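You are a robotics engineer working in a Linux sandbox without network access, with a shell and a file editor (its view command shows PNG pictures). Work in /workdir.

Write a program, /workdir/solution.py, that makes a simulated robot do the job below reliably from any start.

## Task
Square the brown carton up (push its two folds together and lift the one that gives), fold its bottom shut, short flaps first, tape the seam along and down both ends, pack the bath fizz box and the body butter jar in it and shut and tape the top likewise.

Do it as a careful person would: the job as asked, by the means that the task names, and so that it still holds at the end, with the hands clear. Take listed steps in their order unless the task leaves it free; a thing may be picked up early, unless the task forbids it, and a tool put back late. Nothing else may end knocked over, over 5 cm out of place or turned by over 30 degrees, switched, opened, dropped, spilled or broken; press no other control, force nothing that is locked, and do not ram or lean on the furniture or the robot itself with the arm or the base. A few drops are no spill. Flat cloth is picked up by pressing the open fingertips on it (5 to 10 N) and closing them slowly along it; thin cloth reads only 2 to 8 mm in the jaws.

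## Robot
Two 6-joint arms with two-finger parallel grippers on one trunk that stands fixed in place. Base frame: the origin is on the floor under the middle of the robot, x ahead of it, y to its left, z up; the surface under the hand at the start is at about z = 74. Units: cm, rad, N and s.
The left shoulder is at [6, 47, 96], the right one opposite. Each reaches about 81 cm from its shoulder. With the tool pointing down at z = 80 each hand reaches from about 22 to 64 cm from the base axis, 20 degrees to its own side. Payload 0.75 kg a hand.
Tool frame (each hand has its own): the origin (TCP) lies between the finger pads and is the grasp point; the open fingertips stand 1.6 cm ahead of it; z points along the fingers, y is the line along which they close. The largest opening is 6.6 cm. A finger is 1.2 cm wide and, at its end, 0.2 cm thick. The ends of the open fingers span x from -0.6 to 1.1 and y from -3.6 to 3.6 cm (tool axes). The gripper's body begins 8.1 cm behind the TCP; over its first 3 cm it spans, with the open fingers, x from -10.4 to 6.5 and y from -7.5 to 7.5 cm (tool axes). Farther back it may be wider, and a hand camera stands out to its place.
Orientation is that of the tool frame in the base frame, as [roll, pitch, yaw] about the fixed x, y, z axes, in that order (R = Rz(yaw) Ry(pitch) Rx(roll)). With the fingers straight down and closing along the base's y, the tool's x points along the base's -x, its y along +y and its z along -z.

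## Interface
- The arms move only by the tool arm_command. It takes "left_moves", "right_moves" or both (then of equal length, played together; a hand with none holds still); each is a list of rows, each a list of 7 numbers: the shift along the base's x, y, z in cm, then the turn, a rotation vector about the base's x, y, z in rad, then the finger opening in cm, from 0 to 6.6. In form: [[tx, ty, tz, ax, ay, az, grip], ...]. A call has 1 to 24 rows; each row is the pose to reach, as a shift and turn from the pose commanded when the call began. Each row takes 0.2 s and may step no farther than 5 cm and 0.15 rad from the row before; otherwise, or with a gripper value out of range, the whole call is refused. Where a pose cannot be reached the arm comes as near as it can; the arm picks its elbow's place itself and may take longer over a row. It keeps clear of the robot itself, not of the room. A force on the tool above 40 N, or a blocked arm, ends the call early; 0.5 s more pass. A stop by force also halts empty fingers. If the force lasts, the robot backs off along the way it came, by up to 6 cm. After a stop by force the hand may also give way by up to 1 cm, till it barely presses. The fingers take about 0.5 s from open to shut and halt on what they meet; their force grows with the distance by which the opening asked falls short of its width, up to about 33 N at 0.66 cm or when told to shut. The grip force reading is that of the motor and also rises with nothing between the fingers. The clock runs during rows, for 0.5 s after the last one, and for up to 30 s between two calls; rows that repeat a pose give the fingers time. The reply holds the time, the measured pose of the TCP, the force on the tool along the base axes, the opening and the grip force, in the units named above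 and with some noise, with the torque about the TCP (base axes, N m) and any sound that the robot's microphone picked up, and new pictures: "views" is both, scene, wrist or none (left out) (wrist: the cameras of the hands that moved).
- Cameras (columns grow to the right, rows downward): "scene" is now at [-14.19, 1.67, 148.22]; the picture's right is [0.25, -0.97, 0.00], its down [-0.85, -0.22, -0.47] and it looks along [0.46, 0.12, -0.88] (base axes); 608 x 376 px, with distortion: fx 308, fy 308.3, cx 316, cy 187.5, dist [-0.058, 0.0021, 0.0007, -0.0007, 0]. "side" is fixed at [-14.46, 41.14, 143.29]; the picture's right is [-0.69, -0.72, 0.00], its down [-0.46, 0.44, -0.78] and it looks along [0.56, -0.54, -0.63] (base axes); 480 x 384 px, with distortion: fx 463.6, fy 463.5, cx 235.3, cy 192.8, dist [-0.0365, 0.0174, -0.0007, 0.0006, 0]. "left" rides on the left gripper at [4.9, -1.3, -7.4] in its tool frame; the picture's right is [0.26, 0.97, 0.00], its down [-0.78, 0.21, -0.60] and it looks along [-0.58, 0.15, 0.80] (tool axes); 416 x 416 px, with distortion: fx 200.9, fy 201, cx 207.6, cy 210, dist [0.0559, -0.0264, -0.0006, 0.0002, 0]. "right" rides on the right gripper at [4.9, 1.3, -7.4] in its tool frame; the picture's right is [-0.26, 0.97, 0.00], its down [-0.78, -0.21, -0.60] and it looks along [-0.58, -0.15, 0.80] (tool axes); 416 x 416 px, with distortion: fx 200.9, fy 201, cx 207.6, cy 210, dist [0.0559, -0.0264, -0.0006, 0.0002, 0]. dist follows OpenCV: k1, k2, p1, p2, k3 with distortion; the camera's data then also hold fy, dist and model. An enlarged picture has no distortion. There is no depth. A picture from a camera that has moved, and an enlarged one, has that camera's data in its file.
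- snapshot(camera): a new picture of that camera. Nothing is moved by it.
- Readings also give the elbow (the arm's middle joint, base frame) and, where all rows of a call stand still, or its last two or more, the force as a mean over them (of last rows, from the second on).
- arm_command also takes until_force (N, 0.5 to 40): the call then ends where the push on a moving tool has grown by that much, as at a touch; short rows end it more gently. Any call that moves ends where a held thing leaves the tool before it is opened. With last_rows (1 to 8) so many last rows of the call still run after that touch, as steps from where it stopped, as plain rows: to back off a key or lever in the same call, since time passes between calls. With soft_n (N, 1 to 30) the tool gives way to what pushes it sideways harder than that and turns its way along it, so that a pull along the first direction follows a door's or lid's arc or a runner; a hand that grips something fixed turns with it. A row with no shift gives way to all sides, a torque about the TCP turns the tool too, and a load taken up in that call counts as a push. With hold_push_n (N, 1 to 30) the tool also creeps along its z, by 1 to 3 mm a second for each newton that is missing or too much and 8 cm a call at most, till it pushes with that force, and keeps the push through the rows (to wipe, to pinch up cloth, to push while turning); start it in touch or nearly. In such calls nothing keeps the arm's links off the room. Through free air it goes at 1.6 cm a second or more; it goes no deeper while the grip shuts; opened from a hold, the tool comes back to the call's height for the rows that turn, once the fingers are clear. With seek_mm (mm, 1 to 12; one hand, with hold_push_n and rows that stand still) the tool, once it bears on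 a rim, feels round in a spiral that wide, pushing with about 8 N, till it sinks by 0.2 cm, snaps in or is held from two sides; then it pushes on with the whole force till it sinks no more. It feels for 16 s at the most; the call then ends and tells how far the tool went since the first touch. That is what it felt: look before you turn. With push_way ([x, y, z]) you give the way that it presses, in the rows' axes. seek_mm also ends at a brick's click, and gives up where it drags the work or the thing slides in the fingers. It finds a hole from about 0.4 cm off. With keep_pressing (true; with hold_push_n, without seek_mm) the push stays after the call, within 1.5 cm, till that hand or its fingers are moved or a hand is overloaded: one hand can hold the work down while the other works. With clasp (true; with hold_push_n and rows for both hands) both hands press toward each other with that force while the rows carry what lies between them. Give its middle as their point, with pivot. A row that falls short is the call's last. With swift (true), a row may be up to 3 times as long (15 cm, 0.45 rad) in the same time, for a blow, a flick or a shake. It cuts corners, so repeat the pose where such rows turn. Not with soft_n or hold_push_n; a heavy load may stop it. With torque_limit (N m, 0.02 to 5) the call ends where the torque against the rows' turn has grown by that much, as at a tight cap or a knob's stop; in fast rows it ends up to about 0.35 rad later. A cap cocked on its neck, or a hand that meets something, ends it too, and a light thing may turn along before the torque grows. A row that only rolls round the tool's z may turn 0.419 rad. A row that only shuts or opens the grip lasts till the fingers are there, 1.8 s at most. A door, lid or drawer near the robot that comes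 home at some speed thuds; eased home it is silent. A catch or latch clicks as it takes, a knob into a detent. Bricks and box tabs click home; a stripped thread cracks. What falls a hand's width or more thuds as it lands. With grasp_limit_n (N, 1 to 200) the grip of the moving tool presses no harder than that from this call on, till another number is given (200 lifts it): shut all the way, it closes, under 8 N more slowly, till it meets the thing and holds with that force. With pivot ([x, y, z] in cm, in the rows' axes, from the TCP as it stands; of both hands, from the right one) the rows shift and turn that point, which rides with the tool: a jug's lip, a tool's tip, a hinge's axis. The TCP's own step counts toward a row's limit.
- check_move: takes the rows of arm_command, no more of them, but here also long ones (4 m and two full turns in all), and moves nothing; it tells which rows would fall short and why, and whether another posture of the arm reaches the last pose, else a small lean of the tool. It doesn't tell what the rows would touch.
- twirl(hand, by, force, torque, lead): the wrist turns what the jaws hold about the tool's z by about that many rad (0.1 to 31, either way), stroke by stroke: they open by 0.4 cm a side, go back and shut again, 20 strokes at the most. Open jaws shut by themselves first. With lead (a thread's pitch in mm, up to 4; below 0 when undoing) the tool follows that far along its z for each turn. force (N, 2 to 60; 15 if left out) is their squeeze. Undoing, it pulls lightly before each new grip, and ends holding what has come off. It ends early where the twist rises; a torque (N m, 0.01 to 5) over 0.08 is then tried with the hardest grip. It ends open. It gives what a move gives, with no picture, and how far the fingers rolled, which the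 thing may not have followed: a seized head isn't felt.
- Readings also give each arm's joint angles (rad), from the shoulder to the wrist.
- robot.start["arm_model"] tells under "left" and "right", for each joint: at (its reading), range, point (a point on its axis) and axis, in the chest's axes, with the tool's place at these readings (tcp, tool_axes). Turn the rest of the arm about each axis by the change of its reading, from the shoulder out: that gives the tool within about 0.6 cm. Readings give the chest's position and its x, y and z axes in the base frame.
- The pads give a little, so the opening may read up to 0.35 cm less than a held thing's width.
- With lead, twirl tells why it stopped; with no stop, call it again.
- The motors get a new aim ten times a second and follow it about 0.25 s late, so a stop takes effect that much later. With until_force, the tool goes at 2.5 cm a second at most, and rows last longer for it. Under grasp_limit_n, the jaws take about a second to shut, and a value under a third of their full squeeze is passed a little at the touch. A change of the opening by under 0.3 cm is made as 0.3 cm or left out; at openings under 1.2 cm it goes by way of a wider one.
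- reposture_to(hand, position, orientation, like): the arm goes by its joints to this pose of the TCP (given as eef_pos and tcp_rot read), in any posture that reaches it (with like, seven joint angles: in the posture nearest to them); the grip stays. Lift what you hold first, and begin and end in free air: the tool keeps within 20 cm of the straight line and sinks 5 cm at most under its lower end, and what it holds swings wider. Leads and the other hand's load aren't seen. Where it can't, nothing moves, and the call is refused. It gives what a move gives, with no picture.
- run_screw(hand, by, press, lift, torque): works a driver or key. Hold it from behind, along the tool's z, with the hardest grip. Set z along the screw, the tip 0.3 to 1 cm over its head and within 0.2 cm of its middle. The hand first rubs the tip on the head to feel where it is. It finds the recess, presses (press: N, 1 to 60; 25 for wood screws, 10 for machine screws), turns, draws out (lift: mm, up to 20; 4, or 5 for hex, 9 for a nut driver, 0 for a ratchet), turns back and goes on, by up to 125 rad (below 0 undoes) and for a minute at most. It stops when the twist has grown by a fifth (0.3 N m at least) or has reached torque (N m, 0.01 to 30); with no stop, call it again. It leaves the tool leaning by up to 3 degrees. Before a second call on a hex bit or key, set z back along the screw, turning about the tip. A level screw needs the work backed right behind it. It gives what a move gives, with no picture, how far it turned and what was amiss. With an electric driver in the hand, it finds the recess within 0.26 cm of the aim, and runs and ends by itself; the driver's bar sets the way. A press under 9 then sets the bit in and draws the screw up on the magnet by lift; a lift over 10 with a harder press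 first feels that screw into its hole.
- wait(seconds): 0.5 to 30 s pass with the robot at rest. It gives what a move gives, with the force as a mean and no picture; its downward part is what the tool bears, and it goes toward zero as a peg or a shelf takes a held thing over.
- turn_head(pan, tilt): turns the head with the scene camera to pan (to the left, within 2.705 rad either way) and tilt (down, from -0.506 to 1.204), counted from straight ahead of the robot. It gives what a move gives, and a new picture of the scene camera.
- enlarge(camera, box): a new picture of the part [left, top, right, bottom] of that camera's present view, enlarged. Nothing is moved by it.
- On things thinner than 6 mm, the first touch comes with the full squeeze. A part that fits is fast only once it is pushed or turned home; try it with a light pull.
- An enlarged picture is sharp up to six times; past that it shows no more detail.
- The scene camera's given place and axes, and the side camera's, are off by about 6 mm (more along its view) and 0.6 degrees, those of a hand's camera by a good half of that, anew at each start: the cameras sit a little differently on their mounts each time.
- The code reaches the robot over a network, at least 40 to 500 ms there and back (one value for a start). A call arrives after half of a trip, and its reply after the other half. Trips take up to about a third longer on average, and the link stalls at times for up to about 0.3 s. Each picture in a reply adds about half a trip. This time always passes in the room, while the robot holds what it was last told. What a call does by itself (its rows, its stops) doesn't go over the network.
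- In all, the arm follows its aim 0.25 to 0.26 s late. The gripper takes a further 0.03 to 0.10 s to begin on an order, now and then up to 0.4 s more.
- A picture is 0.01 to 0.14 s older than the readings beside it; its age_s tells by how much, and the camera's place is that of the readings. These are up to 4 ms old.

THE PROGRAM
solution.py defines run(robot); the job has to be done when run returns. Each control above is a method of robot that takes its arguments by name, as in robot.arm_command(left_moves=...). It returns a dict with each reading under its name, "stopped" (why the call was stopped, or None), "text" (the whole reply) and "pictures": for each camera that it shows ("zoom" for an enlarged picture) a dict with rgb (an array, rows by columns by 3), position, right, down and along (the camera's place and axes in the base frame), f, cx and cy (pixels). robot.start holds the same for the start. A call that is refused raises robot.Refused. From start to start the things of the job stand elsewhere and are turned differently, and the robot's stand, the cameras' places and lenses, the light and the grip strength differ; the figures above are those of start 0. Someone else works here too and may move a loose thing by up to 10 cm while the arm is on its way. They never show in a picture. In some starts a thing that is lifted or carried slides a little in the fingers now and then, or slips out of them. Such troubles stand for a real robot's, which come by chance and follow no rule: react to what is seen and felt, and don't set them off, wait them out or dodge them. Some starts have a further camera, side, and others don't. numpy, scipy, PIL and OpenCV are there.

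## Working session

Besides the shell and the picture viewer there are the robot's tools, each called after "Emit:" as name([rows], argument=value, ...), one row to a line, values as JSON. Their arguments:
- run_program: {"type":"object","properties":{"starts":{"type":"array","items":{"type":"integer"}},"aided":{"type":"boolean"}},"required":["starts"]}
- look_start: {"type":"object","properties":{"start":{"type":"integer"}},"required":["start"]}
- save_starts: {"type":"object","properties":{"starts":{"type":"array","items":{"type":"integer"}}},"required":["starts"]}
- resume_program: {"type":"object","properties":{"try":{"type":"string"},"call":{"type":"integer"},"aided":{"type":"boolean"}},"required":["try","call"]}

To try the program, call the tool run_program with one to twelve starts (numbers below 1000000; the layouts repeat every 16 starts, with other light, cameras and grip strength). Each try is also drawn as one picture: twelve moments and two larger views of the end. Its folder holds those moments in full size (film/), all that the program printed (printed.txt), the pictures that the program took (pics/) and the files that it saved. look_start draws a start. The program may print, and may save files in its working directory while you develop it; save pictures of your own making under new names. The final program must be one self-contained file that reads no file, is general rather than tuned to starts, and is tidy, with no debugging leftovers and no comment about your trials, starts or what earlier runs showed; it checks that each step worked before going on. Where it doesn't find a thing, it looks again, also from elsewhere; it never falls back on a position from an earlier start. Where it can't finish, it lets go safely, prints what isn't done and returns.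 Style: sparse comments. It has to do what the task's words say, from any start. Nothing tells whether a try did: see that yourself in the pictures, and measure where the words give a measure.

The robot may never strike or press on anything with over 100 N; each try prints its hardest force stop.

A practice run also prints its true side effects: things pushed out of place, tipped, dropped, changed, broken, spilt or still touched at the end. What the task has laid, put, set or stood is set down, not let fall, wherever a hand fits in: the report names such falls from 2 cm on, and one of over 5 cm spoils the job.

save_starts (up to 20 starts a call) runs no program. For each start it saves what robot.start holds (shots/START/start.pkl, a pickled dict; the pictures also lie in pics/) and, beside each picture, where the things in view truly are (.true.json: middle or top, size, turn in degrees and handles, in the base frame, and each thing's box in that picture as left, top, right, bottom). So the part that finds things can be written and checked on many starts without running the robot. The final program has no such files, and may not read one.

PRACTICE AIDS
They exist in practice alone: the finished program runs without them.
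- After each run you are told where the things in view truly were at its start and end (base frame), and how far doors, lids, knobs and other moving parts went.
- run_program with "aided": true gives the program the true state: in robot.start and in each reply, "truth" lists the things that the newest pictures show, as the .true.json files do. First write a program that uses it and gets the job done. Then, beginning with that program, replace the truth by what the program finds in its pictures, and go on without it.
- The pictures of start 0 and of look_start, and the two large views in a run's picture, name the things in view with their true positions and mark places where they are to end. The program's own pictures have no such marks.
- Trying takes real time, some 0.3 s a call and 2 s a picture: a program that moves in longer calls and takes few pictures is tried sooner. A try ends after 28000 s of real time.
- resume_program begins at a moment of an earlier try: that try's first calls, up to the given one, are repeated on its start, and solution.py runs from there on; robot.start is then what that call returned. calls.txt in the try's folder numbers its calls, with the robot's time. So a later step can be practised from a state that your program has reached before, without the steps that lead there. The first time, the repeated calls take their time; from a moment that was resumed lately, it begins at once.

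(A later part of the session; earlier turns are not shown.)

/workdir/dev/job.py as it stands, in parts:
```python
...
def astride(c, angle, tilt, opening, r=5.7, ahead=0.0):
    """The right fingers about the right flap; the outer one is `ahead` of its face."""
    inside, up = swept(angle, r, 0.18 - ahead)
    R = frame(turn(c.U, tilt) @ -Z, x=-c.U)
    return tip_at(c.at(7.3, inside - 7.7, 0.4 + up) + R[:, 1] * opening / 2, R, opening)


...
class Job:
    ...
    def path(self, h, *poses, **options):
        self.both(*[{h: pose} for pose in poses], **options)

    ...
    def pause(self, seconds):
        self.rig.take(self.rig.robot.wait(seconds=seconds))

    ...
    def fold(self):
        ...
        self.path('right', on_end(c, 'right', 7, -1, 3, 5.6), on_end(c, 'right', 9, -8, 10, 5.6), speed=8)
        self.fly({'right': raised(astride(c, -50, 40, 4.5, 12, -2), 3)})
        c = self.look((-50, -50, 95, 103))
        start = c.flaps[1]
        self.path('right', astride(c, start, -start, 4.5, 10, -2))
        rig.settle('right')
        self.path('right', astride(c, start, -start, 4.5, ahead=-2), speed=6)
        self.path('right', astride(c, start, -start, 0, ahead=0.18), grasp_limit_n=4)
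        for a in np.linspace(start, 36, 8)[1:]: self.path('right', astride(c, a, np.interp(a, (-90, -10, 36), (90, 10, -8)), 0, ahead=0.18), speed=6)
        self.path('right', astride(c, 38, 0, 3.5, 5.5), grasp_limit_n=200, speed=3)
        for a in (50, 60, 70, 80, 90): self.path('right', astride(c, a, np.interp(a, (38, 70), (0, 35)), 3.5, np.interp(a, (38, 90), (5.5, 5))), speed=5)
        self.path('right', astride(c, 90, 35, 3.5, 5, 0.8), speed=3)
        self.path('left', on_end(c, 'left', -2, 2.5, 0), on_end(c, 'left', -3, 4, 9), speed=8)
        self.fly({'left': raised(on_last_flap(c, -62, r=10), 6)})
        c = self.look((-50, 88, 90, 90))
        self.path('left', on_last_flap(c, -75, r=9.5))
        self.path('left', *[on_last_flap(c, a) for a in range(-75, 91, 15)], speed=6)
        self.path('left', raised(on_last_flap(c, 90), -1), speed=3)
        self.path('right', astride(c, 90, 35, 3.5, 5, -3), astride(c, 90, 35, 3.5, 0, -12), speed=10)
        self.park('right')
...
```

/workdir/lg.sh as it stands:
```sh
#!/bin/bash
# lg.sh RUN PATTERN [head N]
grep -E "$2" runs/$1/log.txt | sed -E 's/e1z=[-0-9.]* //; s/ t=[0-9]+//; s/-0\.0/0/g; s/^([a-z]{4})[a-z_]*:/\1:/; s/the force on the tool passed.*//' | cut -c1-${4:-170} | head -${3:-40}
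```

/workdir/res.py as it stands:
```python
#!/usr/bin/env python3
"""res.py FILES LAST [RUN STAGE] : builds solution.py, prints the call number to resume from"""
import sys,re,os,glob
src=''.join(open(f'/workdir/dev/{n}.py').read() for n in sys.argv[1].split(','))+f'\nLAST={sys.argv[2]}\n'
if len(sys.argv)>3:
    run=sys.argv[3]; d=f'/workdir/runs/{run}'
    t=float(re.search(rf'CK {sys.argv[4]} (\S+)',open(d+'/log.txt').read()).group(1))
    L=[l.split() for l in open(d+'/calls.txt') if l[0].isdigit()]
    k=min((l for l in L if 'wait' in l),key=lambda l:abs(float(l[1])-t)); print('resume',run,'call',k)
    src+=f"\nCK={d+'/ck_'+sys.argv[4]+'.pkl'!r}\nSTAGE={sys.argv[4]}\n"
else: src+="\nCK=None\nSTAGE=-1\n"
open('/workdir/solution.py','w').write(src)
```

Emit:
resume_program(try="053_start7", call=108, aided=true)

```text
start 7: the program ran to its end; ended at 265 s after 56 calls; force stops 0; side effects: order carton back bottom is still touched; order carton front bottom is still touched; picture: runs/057_start7/film.png
truly, at the start (base frame, cm): brown carton middle [36.2, 8.2, 74.2], turned -105.0 degrees; bath fizz box middle [46.1, 31.9, 77.4], turned -83.0 degrees; brown carton inside top [32.6, 9.1, 81.8], turned -105.0 degrees; body butter jar middle [37.0, 31.3, 77.6], turned -86.0 degrees; brown carton back wall middle [32.4, -6.3, 75.1], turned to 178.0 degrees (shut 90.0, open 0.0); brown carton back top flap middle [40.3, -8.4, 75.1], turned to 0.0 degrees (shut 90.0, open 0.0); brown carton back bottom flap middle [24.5, -4.3, 75.1], turned to 0.0 degrees (shut 90.0, open 0.0); brown carton left wall middle [36.9, 11.1, 74.8], turned to 2.0 degrees (shut 90.0, open 0.0); brown carton front top flap middle [44.0, 6.1, 74.2], turned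 to 0.0 degrees (shut 90.0, open 0.0); brown carton left top flap middle [44.4, 9.1, 74.8], turned to 0.0 degrees (shut 90.0, open 0.0); brown carton front bottom flap middle [28.3, 10.2, 74.2], turned to 0.0 degrees (shut 90.0, open 0.0); brown carton left bottom flap middle [29.4, 13.0, 74.8], turned to 0.0 degrees (shut 90.0, open 0.0); order board middle [41.3, 31.6, 74.4], turned -86.0 degrees; carton leaflet middle [69.9, 0.7, 87.3], turned -85.0 degrees; red tape gun middle [41.0, -38.0, 76.9], turned 10.0 degrees
truly, at the end (base frame, cm): brown carton middle [36.0, 4.5, 85.9], turned 165.0 degrees; bath fizz box middle [46.1, 31.9, 77.4], turned -83.0 degrees; body butter jar middle [37.0, 31.3, 77.6], turned -86.0 degrees; brown carton right bottom flap middle [27.7, -1.0, 89.8], turned to 90.0 degrees (shut 90.0, open 0.0); brown carton right wall middle [24.0, -0.2, 85.9], turned to 92.4 degrees (shut 90.0, open 0.0); brown carton front bottom flap middle [35.0, 0.9, 90.2], turned to 90.3 degrees (shut 90.0, open 0.0); brown carton back bottom flap middle [33.6, -6.8, 90.2], turned to 90.0 degrees (shut 90.0, open 0.0); brown carton back wall middle [32.6, -10.5, 85.9], turned to 87.6 degrees (shut 90.0, open 0.0); brown carton left bottom flap middle [40.9, -4.9, 89.8], turned to 90.0 degrees (shut 90.0, open 0.0); brown carton right top flap middle [24.0, -0.2, 78.2], turned to 0.1 degrees (shut 90.0, open 0.0); brown carton front top flap middle [36.0, 4.4, 77.8], turned to 2.5 degrees (shut 90.0, open 0.0); brown carton back top flap middle [32.6, -10.5, 77.8], turned to -0.0 degrees (shut 90.0, open 0.0); brown carton left wall middle [44.6, -5.8, 85.9], turned to 92.4 degrees (shut 90.0, open 0.0); brown carton left top flap middle [44.6, -5.8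, 78.2], turned to 0.0 degrees (shut 90.0, open 0.0); red tape gun middle [41.0, -38.0, 76.9], turned 10.0 degrees; order board middle [41.3, 31.6, 74.4], turned -86.0 degrees
truly, parts that move: brown carton back wall turns from 90 (shut) to 0 (open) degrees: 178 at the start, 87.6 to 178 on the way, 87.6 at the end; brown carton back top flap turns from 90 (shut) to 0 (open) degrees: 0 at the start, -1.1 to 0.3 on the way, -0 at the end; brown carton back bottom flap turns from 90 (shut) to 0 (open) degrees: 0 at the start, -98.9 to 90.4 on the way, 90 at the end; brown carton left wall turns from 90 (shut) to 0 (open) degrees: 2 at the start, 2 to 92.4 on the way, 92.4 at the end; brown carton front top flap turns from 90 (shut) to 0 (open) degrees: 0 at the start, 0 to 3.7 on the way, 2.5 at the end; brown carton left top flap turns from 90 (shut) to 0 (open) degrees: 0 at the start, 0 to 0 on the way, 0 at the end; brown carton front bottom flap turns from 90 (shut) to 0 (open) degrees: 0 at the start, -96.2 to 90.3 on the way, 90.3 at the end; brown carton left bottom flap turns from 90 (shut) to 0 (open) degrees: 0 at the start, 0 to 99 on the way, 90 at the end
```

```bash
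cd /workdir && ./lg.sh 057_start7 "fold" 42 130 | tail -38
```

```text
== 4 fold
fold:3 c=33.6,-4.0,85.9 y-11 th=90 F[-48 -50 0 0] | l -10.1,3.2,14.5 e=-0.1,-0.1,0.1 F=-2,12,-4 | r 13.1,-3.9,10.7 e=-0.1,0.1,-0.2
fold:4 c=33.6,-4.0,85.9 y-11 th=90 F[-48 -50 0 0] | l -10.2,-0.1,1.5 e=-0.1,0.1,-0.2 F=0,-2,4 | r 13.2,-0.4,5.6 e=0,0.1,-0.2 F=-17
fold:5 c=33.6,-4.0,85.9 y-11 th=90 F[-48 -50 0 0] | l -10.1,-0.2,1.4 e=-0.1,0.0,-0.3 F=-3,13,-0 | r 13.2,-0.4,5.6 e=0.0,0.0,-0.2 F
fold:6 c=33.8,-4.0,85.9 y-11 th=90 F[-48 -50 0 0] | l -8.3,-0.2,1.1 e=-0.1,0.0,-0.3 F=-5,12,-0 
fold:7 c=33.7,-4.1,85.9 y-12 th=88 F[-48 -49 96 0] | r 8.5,0.4,-1.2 e=-0.1,0.2,0.4 F=3,4,9 
fold:8 c=33.7,-4.1,85.9 y-12 th=88 F[-48 -49 98 0] | l -9.0,-0.1,7.3 e=-0.1,-0.1,0.0 F=-1,-0,-6 
fold:9 c=34.1,-3.3,85.9 y-17 th=92 F[-48 -49 99 87] | l -2.5,1.2,2.0 e=-0.3,-0.4,0.3 F=-2,-6,10 
fold:10 c=34.1,-3.3,85.9 y-17 th=92 F[-48 -49 99 106] | l 1.1,1.9,-1.7 e=-0.1,-0.1,0.0 F=-8,11,2 
fold:11 c=34.0,-3.4,85.9 y-17 th=92 F[-48 -49 96 105] | r 12.0,-7.0,9.0 e=0.0,0,0.1 F=16,9,1 
fold:12 c=34.0,-3.4,85.9 y-17 th=92 F[-48 -49 96 105] | r 8.7,-16.5,11.7 e=-0.1,0,0.8 F=12,4,2 
fold:15 c=34.0,-3.4,85.9 y-17 th=92 F[-48 -49 96 105] | r 7.3,-15.4,7.3 e=-0.1,-0.1,0.4 F=3,-1,5 
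fold:16 c=34.0,-3.4,85.9 y-17 th=92 F[-48 -49 96 105] | r 7.3,-15.1,6.9 e=0.0,0.1,-0.1 F=-0,1,3 
fold:17 c=34.0,-3.4,85.9 y-17 th=92 F[-48 -49 96 105] | r 7.3,-11.9,4.2 e=0,0.1,0 F=-8,-5,2 
fold:18 c=34.0,-3.4,85.9 y-17 th=92 F[-48 -49 96 105] | r 7.6,-11.9,4.2 e=0.3,0.1,0.0 F=-0,2,4 o=2.9 
fold:19 c=34.1,-3.4,85.9 y-17 th=92 F[-48 -38 96 105] | r 7.2,-11.1,4.7 e=0,0.0,-0.2 F=-8,-5,0 o=0.3 
fold:19 c=34.1,-3.4,85.9 y-17 th=92 F[-48 -26 96 105] | r 7.2,-10.1,5.3 e=0,0.0,-0.3 F=-10,-8,-3 o=0.3 
fold:19 c=34.1,-3.3,85.9 y-17 th=92 F[-48 -14 96 105] | r 7.1,-9.1,5.7 e=-0.1,0,-0.3 F=-9,-9,-4 o=0.3 
fold:19 c=34.3,-3.2,85.9 y-16 th=92 F[-48 -6 96 105] | r 7.1,-8.3,5.8 e=0.0,-0.3,-0.3 F=-11,-14,-2 o=0.3 
fold:19 c=34.4,-3.0,85.9 y-16 th=92 F[-48 3 96 105] | r 7.1,-7.4,5.8 e=0.1,-0.3,-0.2 F=-10,-14,-2 o=0.4 
fold:19 c=34.4,-3.0,85.9 y-16 th=92 F[-48 16 96 105] | r 7.1,-6.1,5.6 e=0.2,-0.2,-0.1 F=-5,-8,2 o=0.6 
fold:19 c=34.4,-3.0,85.9 y-16 th=92 F[-48 27 96 105] | r 7.2,-5.1,5.1 e=0.2,-0.2,0.1 F=-9,-13,3 o=0.8 
fold:20 c=34.4,-3.0,86.0 y-16 th=92 F[-48 32 96 105] | r 6.9,-3.4,4.9 e=-0.1,-0.1,0.1 F=13,15,3 
fold:21 c=34.4,-3.0,85.9 y-15 th=92 F[-48 41 96 105] | r 7.0,-2.7,4.9 e=0,-0.1,0.5 F=12,12,4 
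fold:21 c=34.4,-3.0,85.9 y-15 th=92 F[-48 49 96 105] | r 7.0,-2.4,4.7 e=0.0,-0.2,0.8 F=10,9,4 
fold:21 c=34.4,-3.0,85.9 y-15 th=92 F[-48 58 96 105] | r 7.1,-2.1,4.4 e=0.1,0,1.0 F=10,7,3 
fold:21 c=34.4,-3.0,85.9 y-15 th=92 F[-48 77 95 104] | r 7.1,-1.6,2.8 e=0.1,0.2,0.3 F=1,1,9 
fold:21 c=34.4,-3.1,85.9 y-15 th=92 F[-48 87 95 104] | r 7.0,-1.5,2.0 e=0.1,0.3,0.4 F=5,2,10 
fold:22 c=34.4,-3.0,85.9 y-15 th=92 F[-48 90 95 104] | r 7.1,-1.5,1.7 e=0.2,0.4,0.8 F=5,0,16 
fold:23 c=34.3,-2.8,85.9 y-15 th=92 F[-48 90 90 90] | l -0.1,3.6,10.6 e=-0.1,-0.1,0.2 F=-0,-0,-6 
fold:24 c=34.3,-2.8,85.9 y-15 th=92 F[-48 90 90 90] | l -6.4,13.5,13.0 e=-0.1,0.1,0.4 F=9,-10,2 
fold:26 c=34.3,-2.8,85.9 y-15 th=92 F[-48 90 90 90] | l -6.5,14.1,4.3 e=0,0,0.0 F=1,-1,5 
fold:27 c=34.3,-2.8,85.9 y-15 th=92 F[85 90 90 90] | l -6.4,-0.4,1.5 e=-0.1,-0.5,0.7 F=1,-7,11 
fold:28 c=34.3,-2.8,85.9 y-15 th=92 F[90 90 90 90] | l -6.5,-0.5,1.1 e=-0.2,-0.6,1.4 F=-1,-6,20 
fold:29 c=34.3,-3.0,85.9 y-15 th=92 F[90 90 90 90] | r 7.3,-6.1,13.9 e=0,0,0.3 F=-1,0,-8 
fold:30 c=34.3,-3.0,85.9 y-15 th=92 F[90 90 90 90] | r 0.5,-26.4,16.2 e=-0.1,-0.1,0.5 F=9,6,5 
fold:31 c=34.3,-3.0,85.9 y-15 th=92 F[90 90 90 90] | r 27.6,-34.1,31.5 e=-0.3,0.0,-0.1 F=-0,1,4 
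fold:31 c=34.3,-3.0,85.9 y-15 th=92 F[90 90 90 90] | r 8.0,-46.0,14.7 e=0.0,0,0.0 F=2,1,3 
```

```bash
cd /workdir && python3 - <<'EOF'
s=open('dev/job.py').read()
s=s.replace("""        for a in np.linspace(start, 36, 8)[1:]: self.path('right', astride(c, a, np.interp(a, (-90, -10, 36), (90, 10, -8)), 0, ahead=0.18), speed=6)
        self.path('right', astride(c, 38, 0, 3.5, 5.5), grasp_limit_n=200, speed=3)
        for a in (50, 60, 70, 80, 90): self.path('right', astride(c, a, np.interp(a, (38, 70), (0, 35)), 3.5, np.interp(a, (38, 90), (5.5, 5))), speed=5)
""","""        self.pause(1)
        self.path('right', *[astride(c, a, np.interp(a, (-90, -10, 42), (90, 10, -8)), 0, ahead=0.18)
                             for a in np.linspace(start, 42, 9)], speed=6)
        self.path('right', astride(c, 45, 0, 3.5, 5.5), grasp_limit_n=200, speed=3)
        self.path('right', *[astride(c, a, tilt, 3.5, r) for a, tilt, r in
                             ((55, 12, 5.4), (65, 24, 5.3), (78, 35, 5.2), (90, 35, 5))], speed=5)
""")
open('dev/job.py','w').write(s)
EOF
./res.py core,things,stub,job,hooks 7 057_start7 4
```

```text
resume 057_start7 call ['164', '265.4', 's', 'wait']
```

Emit:
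resume_program(try="057_start7", call=164, aided=true)

```text
start 7: the program ran to its end; ended at 308 s after 25 calls; force stops 0; side effects: order carton front bottom is still touched; order gun is still touched; picture: runs/058_start7/film.png
truly, at the start (base frame, cm): brown carton middle [36.2, 8.2, 74.2], turned -105.0 degrees; bath fizz box middle [46.1, 31.9, 77.4], turned -83.0 degrees; brown carton inside top [32.6, 9.1, 81.8], turned -105.0 degrees; body butter jar middle [37.0, 31.3, 77.6], turned -86.0 degrees; brown carton back wall middle [32.4, -6.3, 75.1], turned to 178.0 degrees (shut 90.0, open 0.0); brown carton back top flap middle [40.3, -8.4, 75.1], turned to 0.0 degrees (shut 90.0, open 0.0); brown carton back bottom flap middle [24.5, -4.3, 75.1], turned to 0.0 degrees (shut 90.0, open 0.0); brown carton left wall middle [36.9, 11.1, 74.8], turned to 2.0 degrees (shut 90.0, open 0.0); brown carton front top flap middle [44.0, 6.1, 74.2], turned to 0.0 degrees (shut 90.0, open 0.0); brown carton left top flap middle [44.4, 9.1, 74.8], turned to 0.0 degrees (shut 90.0, open 0.0); brown carton front bottom flap middle [28.3, 10.2, 74.2], turned to 0.0 degrees (shut 90.0, open 0.0); brown carton left bottom flap middle [29.4, 13.0, 74.8], turned to 0.0 degrees (shut 90.0, open 0.0); order board middle [41.3, 31.6, 74.4], turned -86.0 degrees; carton leaflet middle [69.9, 0.7, 87.3], turned -85.0 degrees; red tape gun middle [41.0, -38.0, 76.9], turned 10.0 degrees
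truly, at the end (base frame, cm): brown carton middle [34.1, 5.5, 85.9], turned 153.0 degrees; bath fizz box middle [46.1, 31.9, 77.4], turned -83.0 degrees; brown carton inside top [30.6, -1.3, 89.6], turned 153.0 degrees; body butter jar middle [37.0, 31.3, 77.6], turned -86.0 degrees; brown carton front bottom flap middle [32.4, 2.1, 90.4], turned to 86.8 degrees (shut 90.0, open 0.0); brown carton left bottom flap middle [36.8, -4.5, 89.9], turned to 89.5 degrees (shut 90.0, open 0.0); red tape gun middle [42.6, -6.5, 105.9], turned -47.0 degrees; brown carton left wall middle [40.2, -6.2, 85.9], turned to 90.2 degrees (shut 90.0, open 0.0); brown carton back bottom flap middle [28.5, -5.6, 92.7], turned to 49.8 degrees (shut 90.0, open 0.0); brown carton right bottom flap middle [24.6, 1.8, 89.9], turned to 89.5 degrees (shut 90.0, open 0.0); brown carton front top flap middle [34.2, 5.6, 77.8], turned to -1.3 degrees (shut 90.0, open 0.0); brown carton back wall middle [27.2, -8.2, 85.9], turned to 89.8 degrees (shut 90.0, open 0.0); brown carton left top flap middle [40.2, -6.2, 78.1], turned to 0.0 degrees (shut 90.0, open 0.0); brown carton right wall middle [21.2, 3.5, 85.9], turned to 90.2 degrees (shut 90.0, open 0.0); brown carton back top flap middle [27.3, -8.0, 77.8], turned to 3.2 degrees (shut 90.0, open 0.0); brown carton right top flap middle [21.2, 3.6, 78.2], turned to 0.1 degrees (shut 90.0, open 0.0)
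truly, parts that move: brown carton back wall turns from 90 (shut) to 0 (open) degrees: 178 at the start, 87.6 to 178 on the way, 89.8 at the end; brown carton back top flap turns from 90 (shut) to 0 (open) degrees: 0 at the start, -1.1 to 3.2 on the way, 3.2 at the end; brown carton back bottom flap turns from 90 (shut) to 0 (open) degrees: 0 at the start, -98.9 to 90.4 on the way, 49.8 at the end; brown carton left wall turns from 90 (shut) to 0 (open) degrees: 2 at the start, 2 to 92.4 on the way, 90.2 at the end; brown carton front top flap turns from 90 (shut) to 0 (open) degrees: 0 at the start, -1.3 to 3.7 on the way, -1.3 at the end; brown carton left top flap turns from 90 (shut) to 0 (open) degrees: 0 at the start, 0 to 0 on the way, 0 at the end; brown carton front bottom flap turns from 90 (shut) to 0 (open) degrees: 0 at the start, -96.2 to 90.3 on the way, 86.8 at the end; brown carton left bottom flap turns from 90 (shut) to 0 (open) degrees: 0 at the start, 0 to 99 on the way, 89.5 at the end
FAILED in tape Trouble('a wrist would have to flip over')
```

```bash
cd /workdir && ./lg.sh 058_start7 "take|tape|retu|FAIL|Stop" 42 230 | sed -E 's/ th=[0-9]+//; s/F\[90 90 90 90\] //; s/\| r [-0-9.,]* /| /'
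```

```text
== 5 take_gun
take:4 c=34.3,-3.0,85.9 y-15 | e=0.1,-0.1,0.1 F=2,0,4 
take:5 c=34.3,-3.0,85.9 y-15 | e=0.0,0.2,0.1 F=3,0,5 
take:6 c=34.3,-3.0,85.9 y-15 | e=0,0,-0.1 F=0,0,5 
take:7 c=34.3,-3.0,85.9 y-15 | e=0.0,-0.1,-0.1 F=3,1,5 
take:8 c=34.3,-3.0,85.9 y-15 | e=0.0,-0.2,-0.1 F=3,-0,8 o=2.2 
take:13 c=34.3,-3.0,85.9 y-15 | e=-0.1,-0.2,-0.2 F=-2,-1,-12 o=2.2 | roller 29.1,-30.1,-13.1 d=-0.9,0.1,-2.6 lean=64 ax=0.44,00,0.90 
take:14 c=34.3,-3.0,85.9 y-15 | e=0,-0.2,-0.2 F=1,-0,-12 o=2.2 | roller 21.5,-31.6,-4.3 d=-5.7,-0.8,-9.9 lean=35 ax=0.75,0.21,0.63 
== 6 tape
tape:15 c=34.3,-3.0,85.9 y-15 | e=-0.1,-0.2,-0.1 F=1,-0,-12 o=2.2 | roller 21.4,-31.6,1.7 d=0.0,0.0,0.0 lean=35 ax=0.76,0.18,0.63 
tape:16 c=34.3,-3.0,85.9 y-15 | e=0.1,-0.1,-0.6 F=-13,-3,-13 o=2.2 | roller 12.2,-19.3,6.9 d=0.3,1.0,-0.7 lean=0 ax=00,-1.00,02 
tape:17 c=34.3,-3.0,85.9 y-15 | e=0,0,-1.1 F=-16,-9,-8 o=2.2 | roller 14.4,0.8,-6.3 d=0.1,1.4,-0.7 lean=-10 ax=05,-1.00,00 
tape:18 c=34.3,-3.0,85.9 y-15 | e=0.2,0.0,-0.8 F=18,10,-3 o=2.2 | roller 14.7,1.1,-6.0 d=0.2,1.2,-0.7 lean=-9 ax=0.00,-1.00,03 
tape:20 c=34.3,-3.0,85.9 y-15 | e=1.0,-0.9,-0.7 F=28,12,3 o=2.2 | roller 12.1,-1.1,-5.7 d=0.7,-0.2,-0.3 lean=-6 ax=0.04,-1.00,0.01 
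tape:21 c=34.3,-3.0,85.9 y-15 | e=0.5,-0.4,-0.5 F=-20,-15,-16 o=2.2 | roller 12.1,-0.5,-0.6 d=0.9,-0.1,-0.4 lean=-6 ax=0.02,-1.00,0.00  heard=rip
tape:22 c=34.3,-3.0,85.9 y-15 | e=1.0,-0.8,-1.2 F=32,15,7 o=2.2 | roller 12.2,-0.6,-0.7 d=1.1,0.3,-0.3 lean=-4 ax=05,-1.00,0.02  heard=rip
tape:23 c=33.3,-3.4,85.9 y-19 | e=1.5,-1.3,0.4 F=19,9,7 o=2.8 | roller 11.7,-2.3,1.3 d=5.5,-2.5,0.3 lean=18 ax=0.34,-0.92,0.17 
tape:24 c=31.5,-2.4,85.9 y-21 F[88 70 90 90] | l -4.1,-0.4,3.0 e=-0.5,-0.3,0.3 F=-2,-0,-6 | roller 11.5,-2.3,1.4 d=5.1,-2.7,0 lean=15 ax=0.32,-0.94,0.15 
tape:25 c=30.8,-1.1,85.9 y-27 F[87 50 89 90] | l 3.8,5.4,2.9 e=0,0.1,-0.1 F=-12,9,-2 | roller 11.5,-2.1,1.4 d=4.6,-2.5,-0.2 lean=13 ax=0.35,-0.92,0.14 
tape:26 c=30.7,-1.3,85.9 y-27 F[87 50 90 90] | l 3.9,5.4,0.1 e=0,-0.2,0.9 F=0,2,13 | roller 11.5,-2.3,1.5 d=4.5,-2.9,-0.1 lean=13 ax=0.36,-0.92,0.16 
FAILED lution.py", line 510, in path
    ok=_move(self,paths,*a,**k); cstate(self,caller(),tuple(paths)); return ok
```

```bash
cd /workdir && wc -l dev/*.py res.py lg.sh && cat dev/core.py
```

```text
    25 dev/an.py
   332 dev/core.py
   236 dev/core_old.py
   115 dev/dbg.py
    21 dev/e1.py
    88 dev/e10.py
    87 dev/e11.py
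    42 dev/e12.py
    45 dev/e13.py
    64 dev/e14.py
    60 dev/e15.py
    61 dev/e16.py
    62 dev/e17.py
    83 dev/e18.py
    31 dev/e2.py
    17 dev/e3.py
    32 dev/e4.py
    53 dev/e5.py
    23 dev/e6.py
    19 dev/e7.py
    48 dev/e8.py
    85 dev/e9.py
    25 dev/fric.py
   123 dev/hooks.py
   476 dev/job.py
    24 dev/kin.py
    26 dev/lay.py
    99 dev/lib0.py
    45 dev/mock.py
    13 dev/qmap.py
    18 dev/reach.py
    26 dev/reach2.py
    21 dev/stiff.py
    44 dev/stub.py
    51 dev/things.py
    19 dev/x.py
    30 dev/x1.py
    12 res.py
     3 lg.sh
  2684 total
from dataclasses import dataclass, replace

import cv2
import numpy as np
from scipy.spatial.transform import Rotation as Rot

HANDS = ('left', 'right')
X, Y, Z = np.eye(3)
TIP = 1.6
STIFFNESS = np.array([130, 300, 400, 45, 80, 30]) * 100


class Trouble(Exception):
    """A step that cannot be carried out."""


class Stopped(Trouble):
    """A move that ended on force, or because a held thing was lost."""


def vec(*v):
    return np.array(v, float)


def unit(v):
    v = np.asarray(v, float)
    return v / np.linalg.norm(v)


def expm(w):
    return cv2.Rodrigues(np.asarray(w, float))[0]


def logm(R):
    return Rot.from_matrix(R).as_rotvec()


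def turn(axis, deg):
    return expm(unit(axis) * np.radians(deg))


def heading(deg):
    return turn(Z, deg) @ X


def frame(z, x=None, y=None):
    z = unit(z)
    if x is None:
        x = np.cross(y, z)
    x = unit(x - z * (x @ z))
    return np.column_stack([x, np.cross(z, x), z])


DOWN = frame(-Z, y=Y)


def about_y(a):
    return expm(Y * a)


def about_z(a):
    return expm(Z * a)


class Arm:
    """Kinematics of one arm, and the lag that friction gives its joints."""

    def __init__(self, start, side):
        model = start['arm_model'][side]
        self.used = [i for i, a in enumerate(model['axis']) if np.any(a)]
        points = np.array(model['point'])[self.used] + start['chest position']
        self.limits = np.array(model['range'])[self.used]
        self.shoulder = points[1]
        self.upper = np.linalg.norm(points[2] - points[1])
        self.fore = np.linalg.norm(points[4] - points[2])
        self.hand = np.linalg.norm(vec(*model['tcp']) + start['chest position'] - points[4])
        rise = (points[2] - points[1])[2] / self.upper
        self.crook = np.arccos(rise) - model['at'][self.used[1]]
        self.sense = np.sign(model['axis'][0][2])
        self.grip = start[side + '_opening']
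        self.trim = np.zeros((2, 6))

    def links(self, q):
        """Elbow, wrist, and the tool's position and orientation."""
        s = self.sense
        base = about_z(s * q[0])
        fore = base @ about_y(q[1] + q[2])
        R = fore @ about_z(s * q[3]) @ about_y(q[4]) @ about_z(s * q[5])
        elbow = self.shoulder + self.upper * (base @ about_y(q[1] + self.crook))[:, 2]
        wrist = elbow + self.fore * fore[:, 2]
        return elbow, wrist, wrist + self.hand * R[:, 2], R

    def fk(self, q):
        return self.links(q)[2:]

    def ik(self, p, R, bend=1, roll=0.0):
        """Joints with the wrist bent the given way, or None. The last one may stop a little short."""
        w = p - self.hand * R[:, 2] - self.shoulder
        d, a, b = np.linalg.norm(w), self.upper, self.fore
        if not 10 < d < a + b - 0.5:
            return None
        aim, drop = np.arctan2(w[1], w[0]), np.arccos(w[2] / d)
        q2 = drop - np.arccos((a * a + d * d - b * b) / (2 * a * d)) - self.crook
        pitch = drop + np.arccos((b * b + d * d - a * a) / (2 * b * d))
        M = (about_z(aim) @ about_y(pitch)).T @ R
        s = self.sense
        q = vec(s * aim, q2, pitch - q2, s * np.arctan2(bend * M[1, 2], bend * M[0, 2]),
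                bend * np.arccos(np.clip(M[2, 2], -1, 1)), s * np.arctan2(bend * M[2, 1], -bend * M[2, 0]))
        limit = self.limits[5, 1] - 0.05
        q[5] = np.clip(min((k for k in q[5] + 2 * np.pi * np.arange(-1, 2) if abs(k) < limit + 0.35),
                           key=lambda k: abs(k - roll)), -limit, limit)
        return q if self.slack(q) > 0.04 else None

    def within(self, p, R, grip):
        """Draws a pose that is a little too far away back toward the shoulder."""
        back = unit(self.shoulder + self.hand * R[:, 2] - p)
        for d in np.arange(0, 4, 0.25):
            if self.nearest(p + (d - 0.25) * back, R, self.q) is not None:
                return p + d * back, R, grip
        return p, R, grip

    def slack(self, q):
        return min((q - self.limits[:, 0]).min(), (self.limits[:, 1] - q).min())

    def nearest(self, p, R, q):
        found = [s for s in (self.ik(p, R, 1, q[5]), self.ik(p, R, -1, q[5])) if s is not None]
        return min(found, key=lambda s: np.abs(s - q).max(), default=None)

    def flex(self, q, load):
        """How far the joints give while the fingertips push with this force."""
        if not load.any():
            return 0
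        tips = np.array([p + TIP * R[:, 2] for p, R in map(self.fk, q + np.eye(7, 6) / 1e4)])
        return 1e4 * (tips[:6] - tips[6]) @ load / STIFFNESS

    def lag_band(self, q):
        reach = np.hypot(*(self.links(q)[1] - self.shoulder)[:2])
        return vec((-4, 1, -3, -6, -5, -6), (3, 8 + 0.8 * reach, 17, 3, 6, 4)) / 1e3 + self.trim


class Rig:
    """Cartesian moves of both arms, with their friction made up for."""

    def __init__(self, robot):
        self.robot = robot
        self.read = robot.start
        self.cams = dict(robot.start.get('pictures') or {})
        self.arm = {h: Arm(robot.start, h) for h in HANDS}
        for h in HANDS:
            self.sync(h)

    def pos(self, h):
        return vec(*self.read[h + '_eef_pos'])

    def rot(self, h):
        return Rot.from_euler('xyz', self.read[h + '_tcp_rot']).as_matrix()

    def tip(self, h):
        return self.pos(h) + TIP * self.rot(h)[:, 2]

    def joints(self, h):
        return np.array(self.read[h + '_joint angles'])[self.arm[h].used]

    def force(self, h):
        return vec(*self.read[h + '_force'])

    def opening(self, h):
        return self.read[h + '_opening']

    def lag(self, h):
        return self.pos(h) - self.arm[h].p

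    def take(self, reply):
        if 'left_eef_pos' in reply:
            self.read = reply
        self.cams.update(reply.get('pictures') or {})
        return reply

    def sync(self, h):
        """After a stop the arm holds where it is."""
        a = self.arm[h]
        a.q, a.load = self.joints(h), np.zeros(3)
        a.off = np.mean(a.lag_band(a.q), axis=0)
        a.p, a.R = a.fk(a.q)
        a.sent = a.fk(a.q - a.off)

    def repose(self, h, q=None):
        """Goes to these joints by the robot's own means; the commanded pose is then known."""
        a = self.arm[h]
        q = self.joints(h) if q is None else q
        p, R = a.fk(q)
        like = np.zeros(7)
        like[a.used] = q
        self.take(self.robot.reposture_to(hand=h, position=p.tolist(), like=like.tolist(),
                                          orientation=Rot.from_matrix(R).as_euler('xyz').tolist()))
        self.sync(h)
        a.sent, a.off = (p, R), a.q - q

    def stretch(self, start, aim, speed, spin, free):
        """Joints, row by row: along a straight line, or (`free`) by the joints."""
        ends = {h: self.arm[h].fk(q) for h, q in start.items()}
        swing = {h: logm(aim[h][1] @ ends[h][1].T) for h in start}

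        def joints(h, k, near):
            a, (p, R) = self.arm[h], ends[h]
            if free:
                q = a.ik(*aim[h][:2], np.sign(start[h][4]), start[h][5])
                q = None if q is None else start[h] + (q - start[h]) * k
            else:
                q = a.nearest(p + (aim[h][0] - p) * k, expm(swing[h] * k) @ R, near)
            if q is None:
                raise Trouble(f'the {h} hand cannot reach {np.round(aim[h][0])}')
            return q

        n = max(max(np.linalg.norm(aim[h][0] - ends[h][0]) / speed,
                    np.linalg.norm(swing[h]) / spin) for h in start)
        n = max(1, int(np.ceil(n / 0.2 - 1e-3)))
        rows, done, todo = [start], 0.0, [k / n for k in range(n, 0, -1)]
        while todo:
            row = {h: joints(h, todo[-1], rows[-1][h]) for h in start}
            if max(np.abs(row[h] - rows[-1][h]).max() for h in start) < 0.22:
                rows.append(row)
                done = todo.pop()
            elif todo[-1] - done > 0.002:
                todo.append((done + todo[-1]) / 2)
            else:
                raise Trouble('a wrist would have to flip over')
        return rows[1:]

    def plan(self, paths, speed, spin, free, loads):
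        """Rows of (aim, joints, lag, pose to send, grip, load) for each hand."""
        rows = {h: [] for h in paths}
        last = {h: (self.arm[h].p, self.arm[h].R, self.arm[h].grip) for h in paths}
        q, off = ({h: getattr(self.arm[h], key) for h in paths} for key in ('q', 'off'))
        for step in zip(*paths.values()):
            last = {h: self.arm[h].within(*(old if new is None else new for new, old in zip(s, last[h])))
                    for h, s in zip(paths, step)}
            for row in self.stretch(dict(q), last, speed, spin, free):
                for h, new in row.items():
                    a = self.arm[h]
                    low, high = a.lag_band(new)
                    off[h] = np.clip(off[h] - 6 * (new - q[h]), np.minimum(low, off[h]), np.maximum(high, off[h]))
                    q[h] = new
                    rows[h].append((new, off[h], last[h][2]))
        for h, track in rows.items():
            a = self.arm[h]
            ramp = np.linspace(a.load, loads.get(h, a.load), len(track) + 1)[1:]
            rows[h] = [(a.fk(q), q, off, a.fk(q - off + a.flex(q, load)), grip, load)
                       for (q, off, grip), load in zip(track, ramp)]
        return rows

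    def move(self, paths, speed=14.0, spin=0.55, free=False, loads=None, **options):
        """Follows lists of (position, orientation, grip), None for 'as it is'. False if stopped."""
        for h in paths if free else ():
            self.arm[h].trim[:] = 0
        rows = self.plan(paths, min(speed, 20), min(spin, 0.65), free, loads or {})
        sent = {h: self.arm[h].sent for h in rows}
        ready = []
        for step in zip(*rows.values()):
            step = dict(zip(rows, step))
            swing = {h: logm(r[3][1] @ sent[h][1].T) for h, r in step.items()}
            n = int(max(max(np.linalg.norm(r[3][0] - sent[h][0]) / 4.9, np.linalg.norm(swing[h]) / 0.148)
                        for h, r in step.items())) + 1
            for k in range(1, n + 1):
                ready.append({h: (*r[:3], (sent[h][0] + (r[3][0] - sent[h][0]) * k / n,
                                           expm(swing[h] * k / n) @ sent[h][1]), *r[4:])
                              for h, r in step.items()})
            sent = {h: r[3] for h, r in step.items()}
        for i in range(0, len(ready), 24):
            part = ready[i:i + 24]
            moves = {h + '_moves': [[*(r[h][3][0] - self.arm[h].sent[0]).tolist(),
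                                     *logm(r[h][3][1] @ self.arm[h].sent[1].T).tolist(),
                                     float(np.clip(r[h][4], 0, 6.6))] for r in part] for h in rows}
            reply = self.take(self.robot.arm_command(**moves, **options))
            for h, r in part[-1].items():
                a = self.arm[h]
                (a.p, a.R), a.q, a.off, a.sent, a.grip, a.load = r
            short = [h for h in rows if any(k.startswith(h + ' hand out of reach') for k in reply)]
            if reply['stopped'] or short:
                for h in rows if reply['stopped'] else short:
                    self.sync(h)
                return False
        return True

    def swing(self, poses, bend, **options):
        """Goes by the joints to poses with the wrists bent the given way."""
        before, after = {}, {}
        for h, (p, R, grip) in poses.items():
            a = self.arm[h]
            q = a.ik(p, R, bend)
            if q is None:
                raise Trouble(f'the {h} hand cannot reach {np.round(p)}')
            if a.q[4] * bend < 0:
                ways = np.clip((bend * vec(-0.3, 0.3) - a.q[4]) / (q[4] - a.q[4]), 0, 1)
                near, after[h] = (a.q + (q - a.q) * k for k in ways)
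                before[h] = [(*a.fk(near), grip)]
        if before:
            self.move(before, free=True, **options)
        for h, q in after.items():
            self.repose(h, q)
        return self.move({h: [pose] for h, pose in poses.items()}, free=True, **options)

    def go(self, h, p=None, R=None, grip=None, **options):
        return self.move({h: [(p, R, grip)]}, **options)

    def shift(self, h, d, **options):
        return self.go(h, self.arm[h].p + d, **options)

    def settle(self, *hands):
        """In free air: takes up what the hands are still off their aims."""
        for h in hands:
            a = self.arm[h]
            now = self.joints(h)
            band, lag = a.lag_band(now), a.off + now - a.q
            for edge, out in enumerate((-1, 1)):
                beyond = out * (lag - band[edge])
                a.trim[edge] += out * np.where(beyond > 0, beyond, beyond / 2 * (out * (a.off - band[edge]) > -1e-4))
            a.q, a.off = now, lag
        self.move({h: [(None, None, None)] for h in hands})


def project(cam, points):
    d = np.asarray(points, float) - cam['position']
    depth = d @ cam['along']
    x, y = d @ cam['right'] / depth, d @ cam['down'] / depth
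    if 'dist' in cam:
        k1, k2, p1, p2, k3 = cam['dist']
        r2 = x * x + y * y
        s = 1 + k1 * r2 + k2 * r2 ** 2 + k3 * r2 ** 3
        x, y = (x * s + 2 * p1 * x * y + p2 * (r2 + 2 * x * x),
                y * s + p1 * (r2 + 2 * y * y) + 2 * p2 * x * y)
    return np.stack([cam['cx'] + cam['f'] * x, cam['cy'] + cam.get('fy', cam['f']) * y], -1)
```

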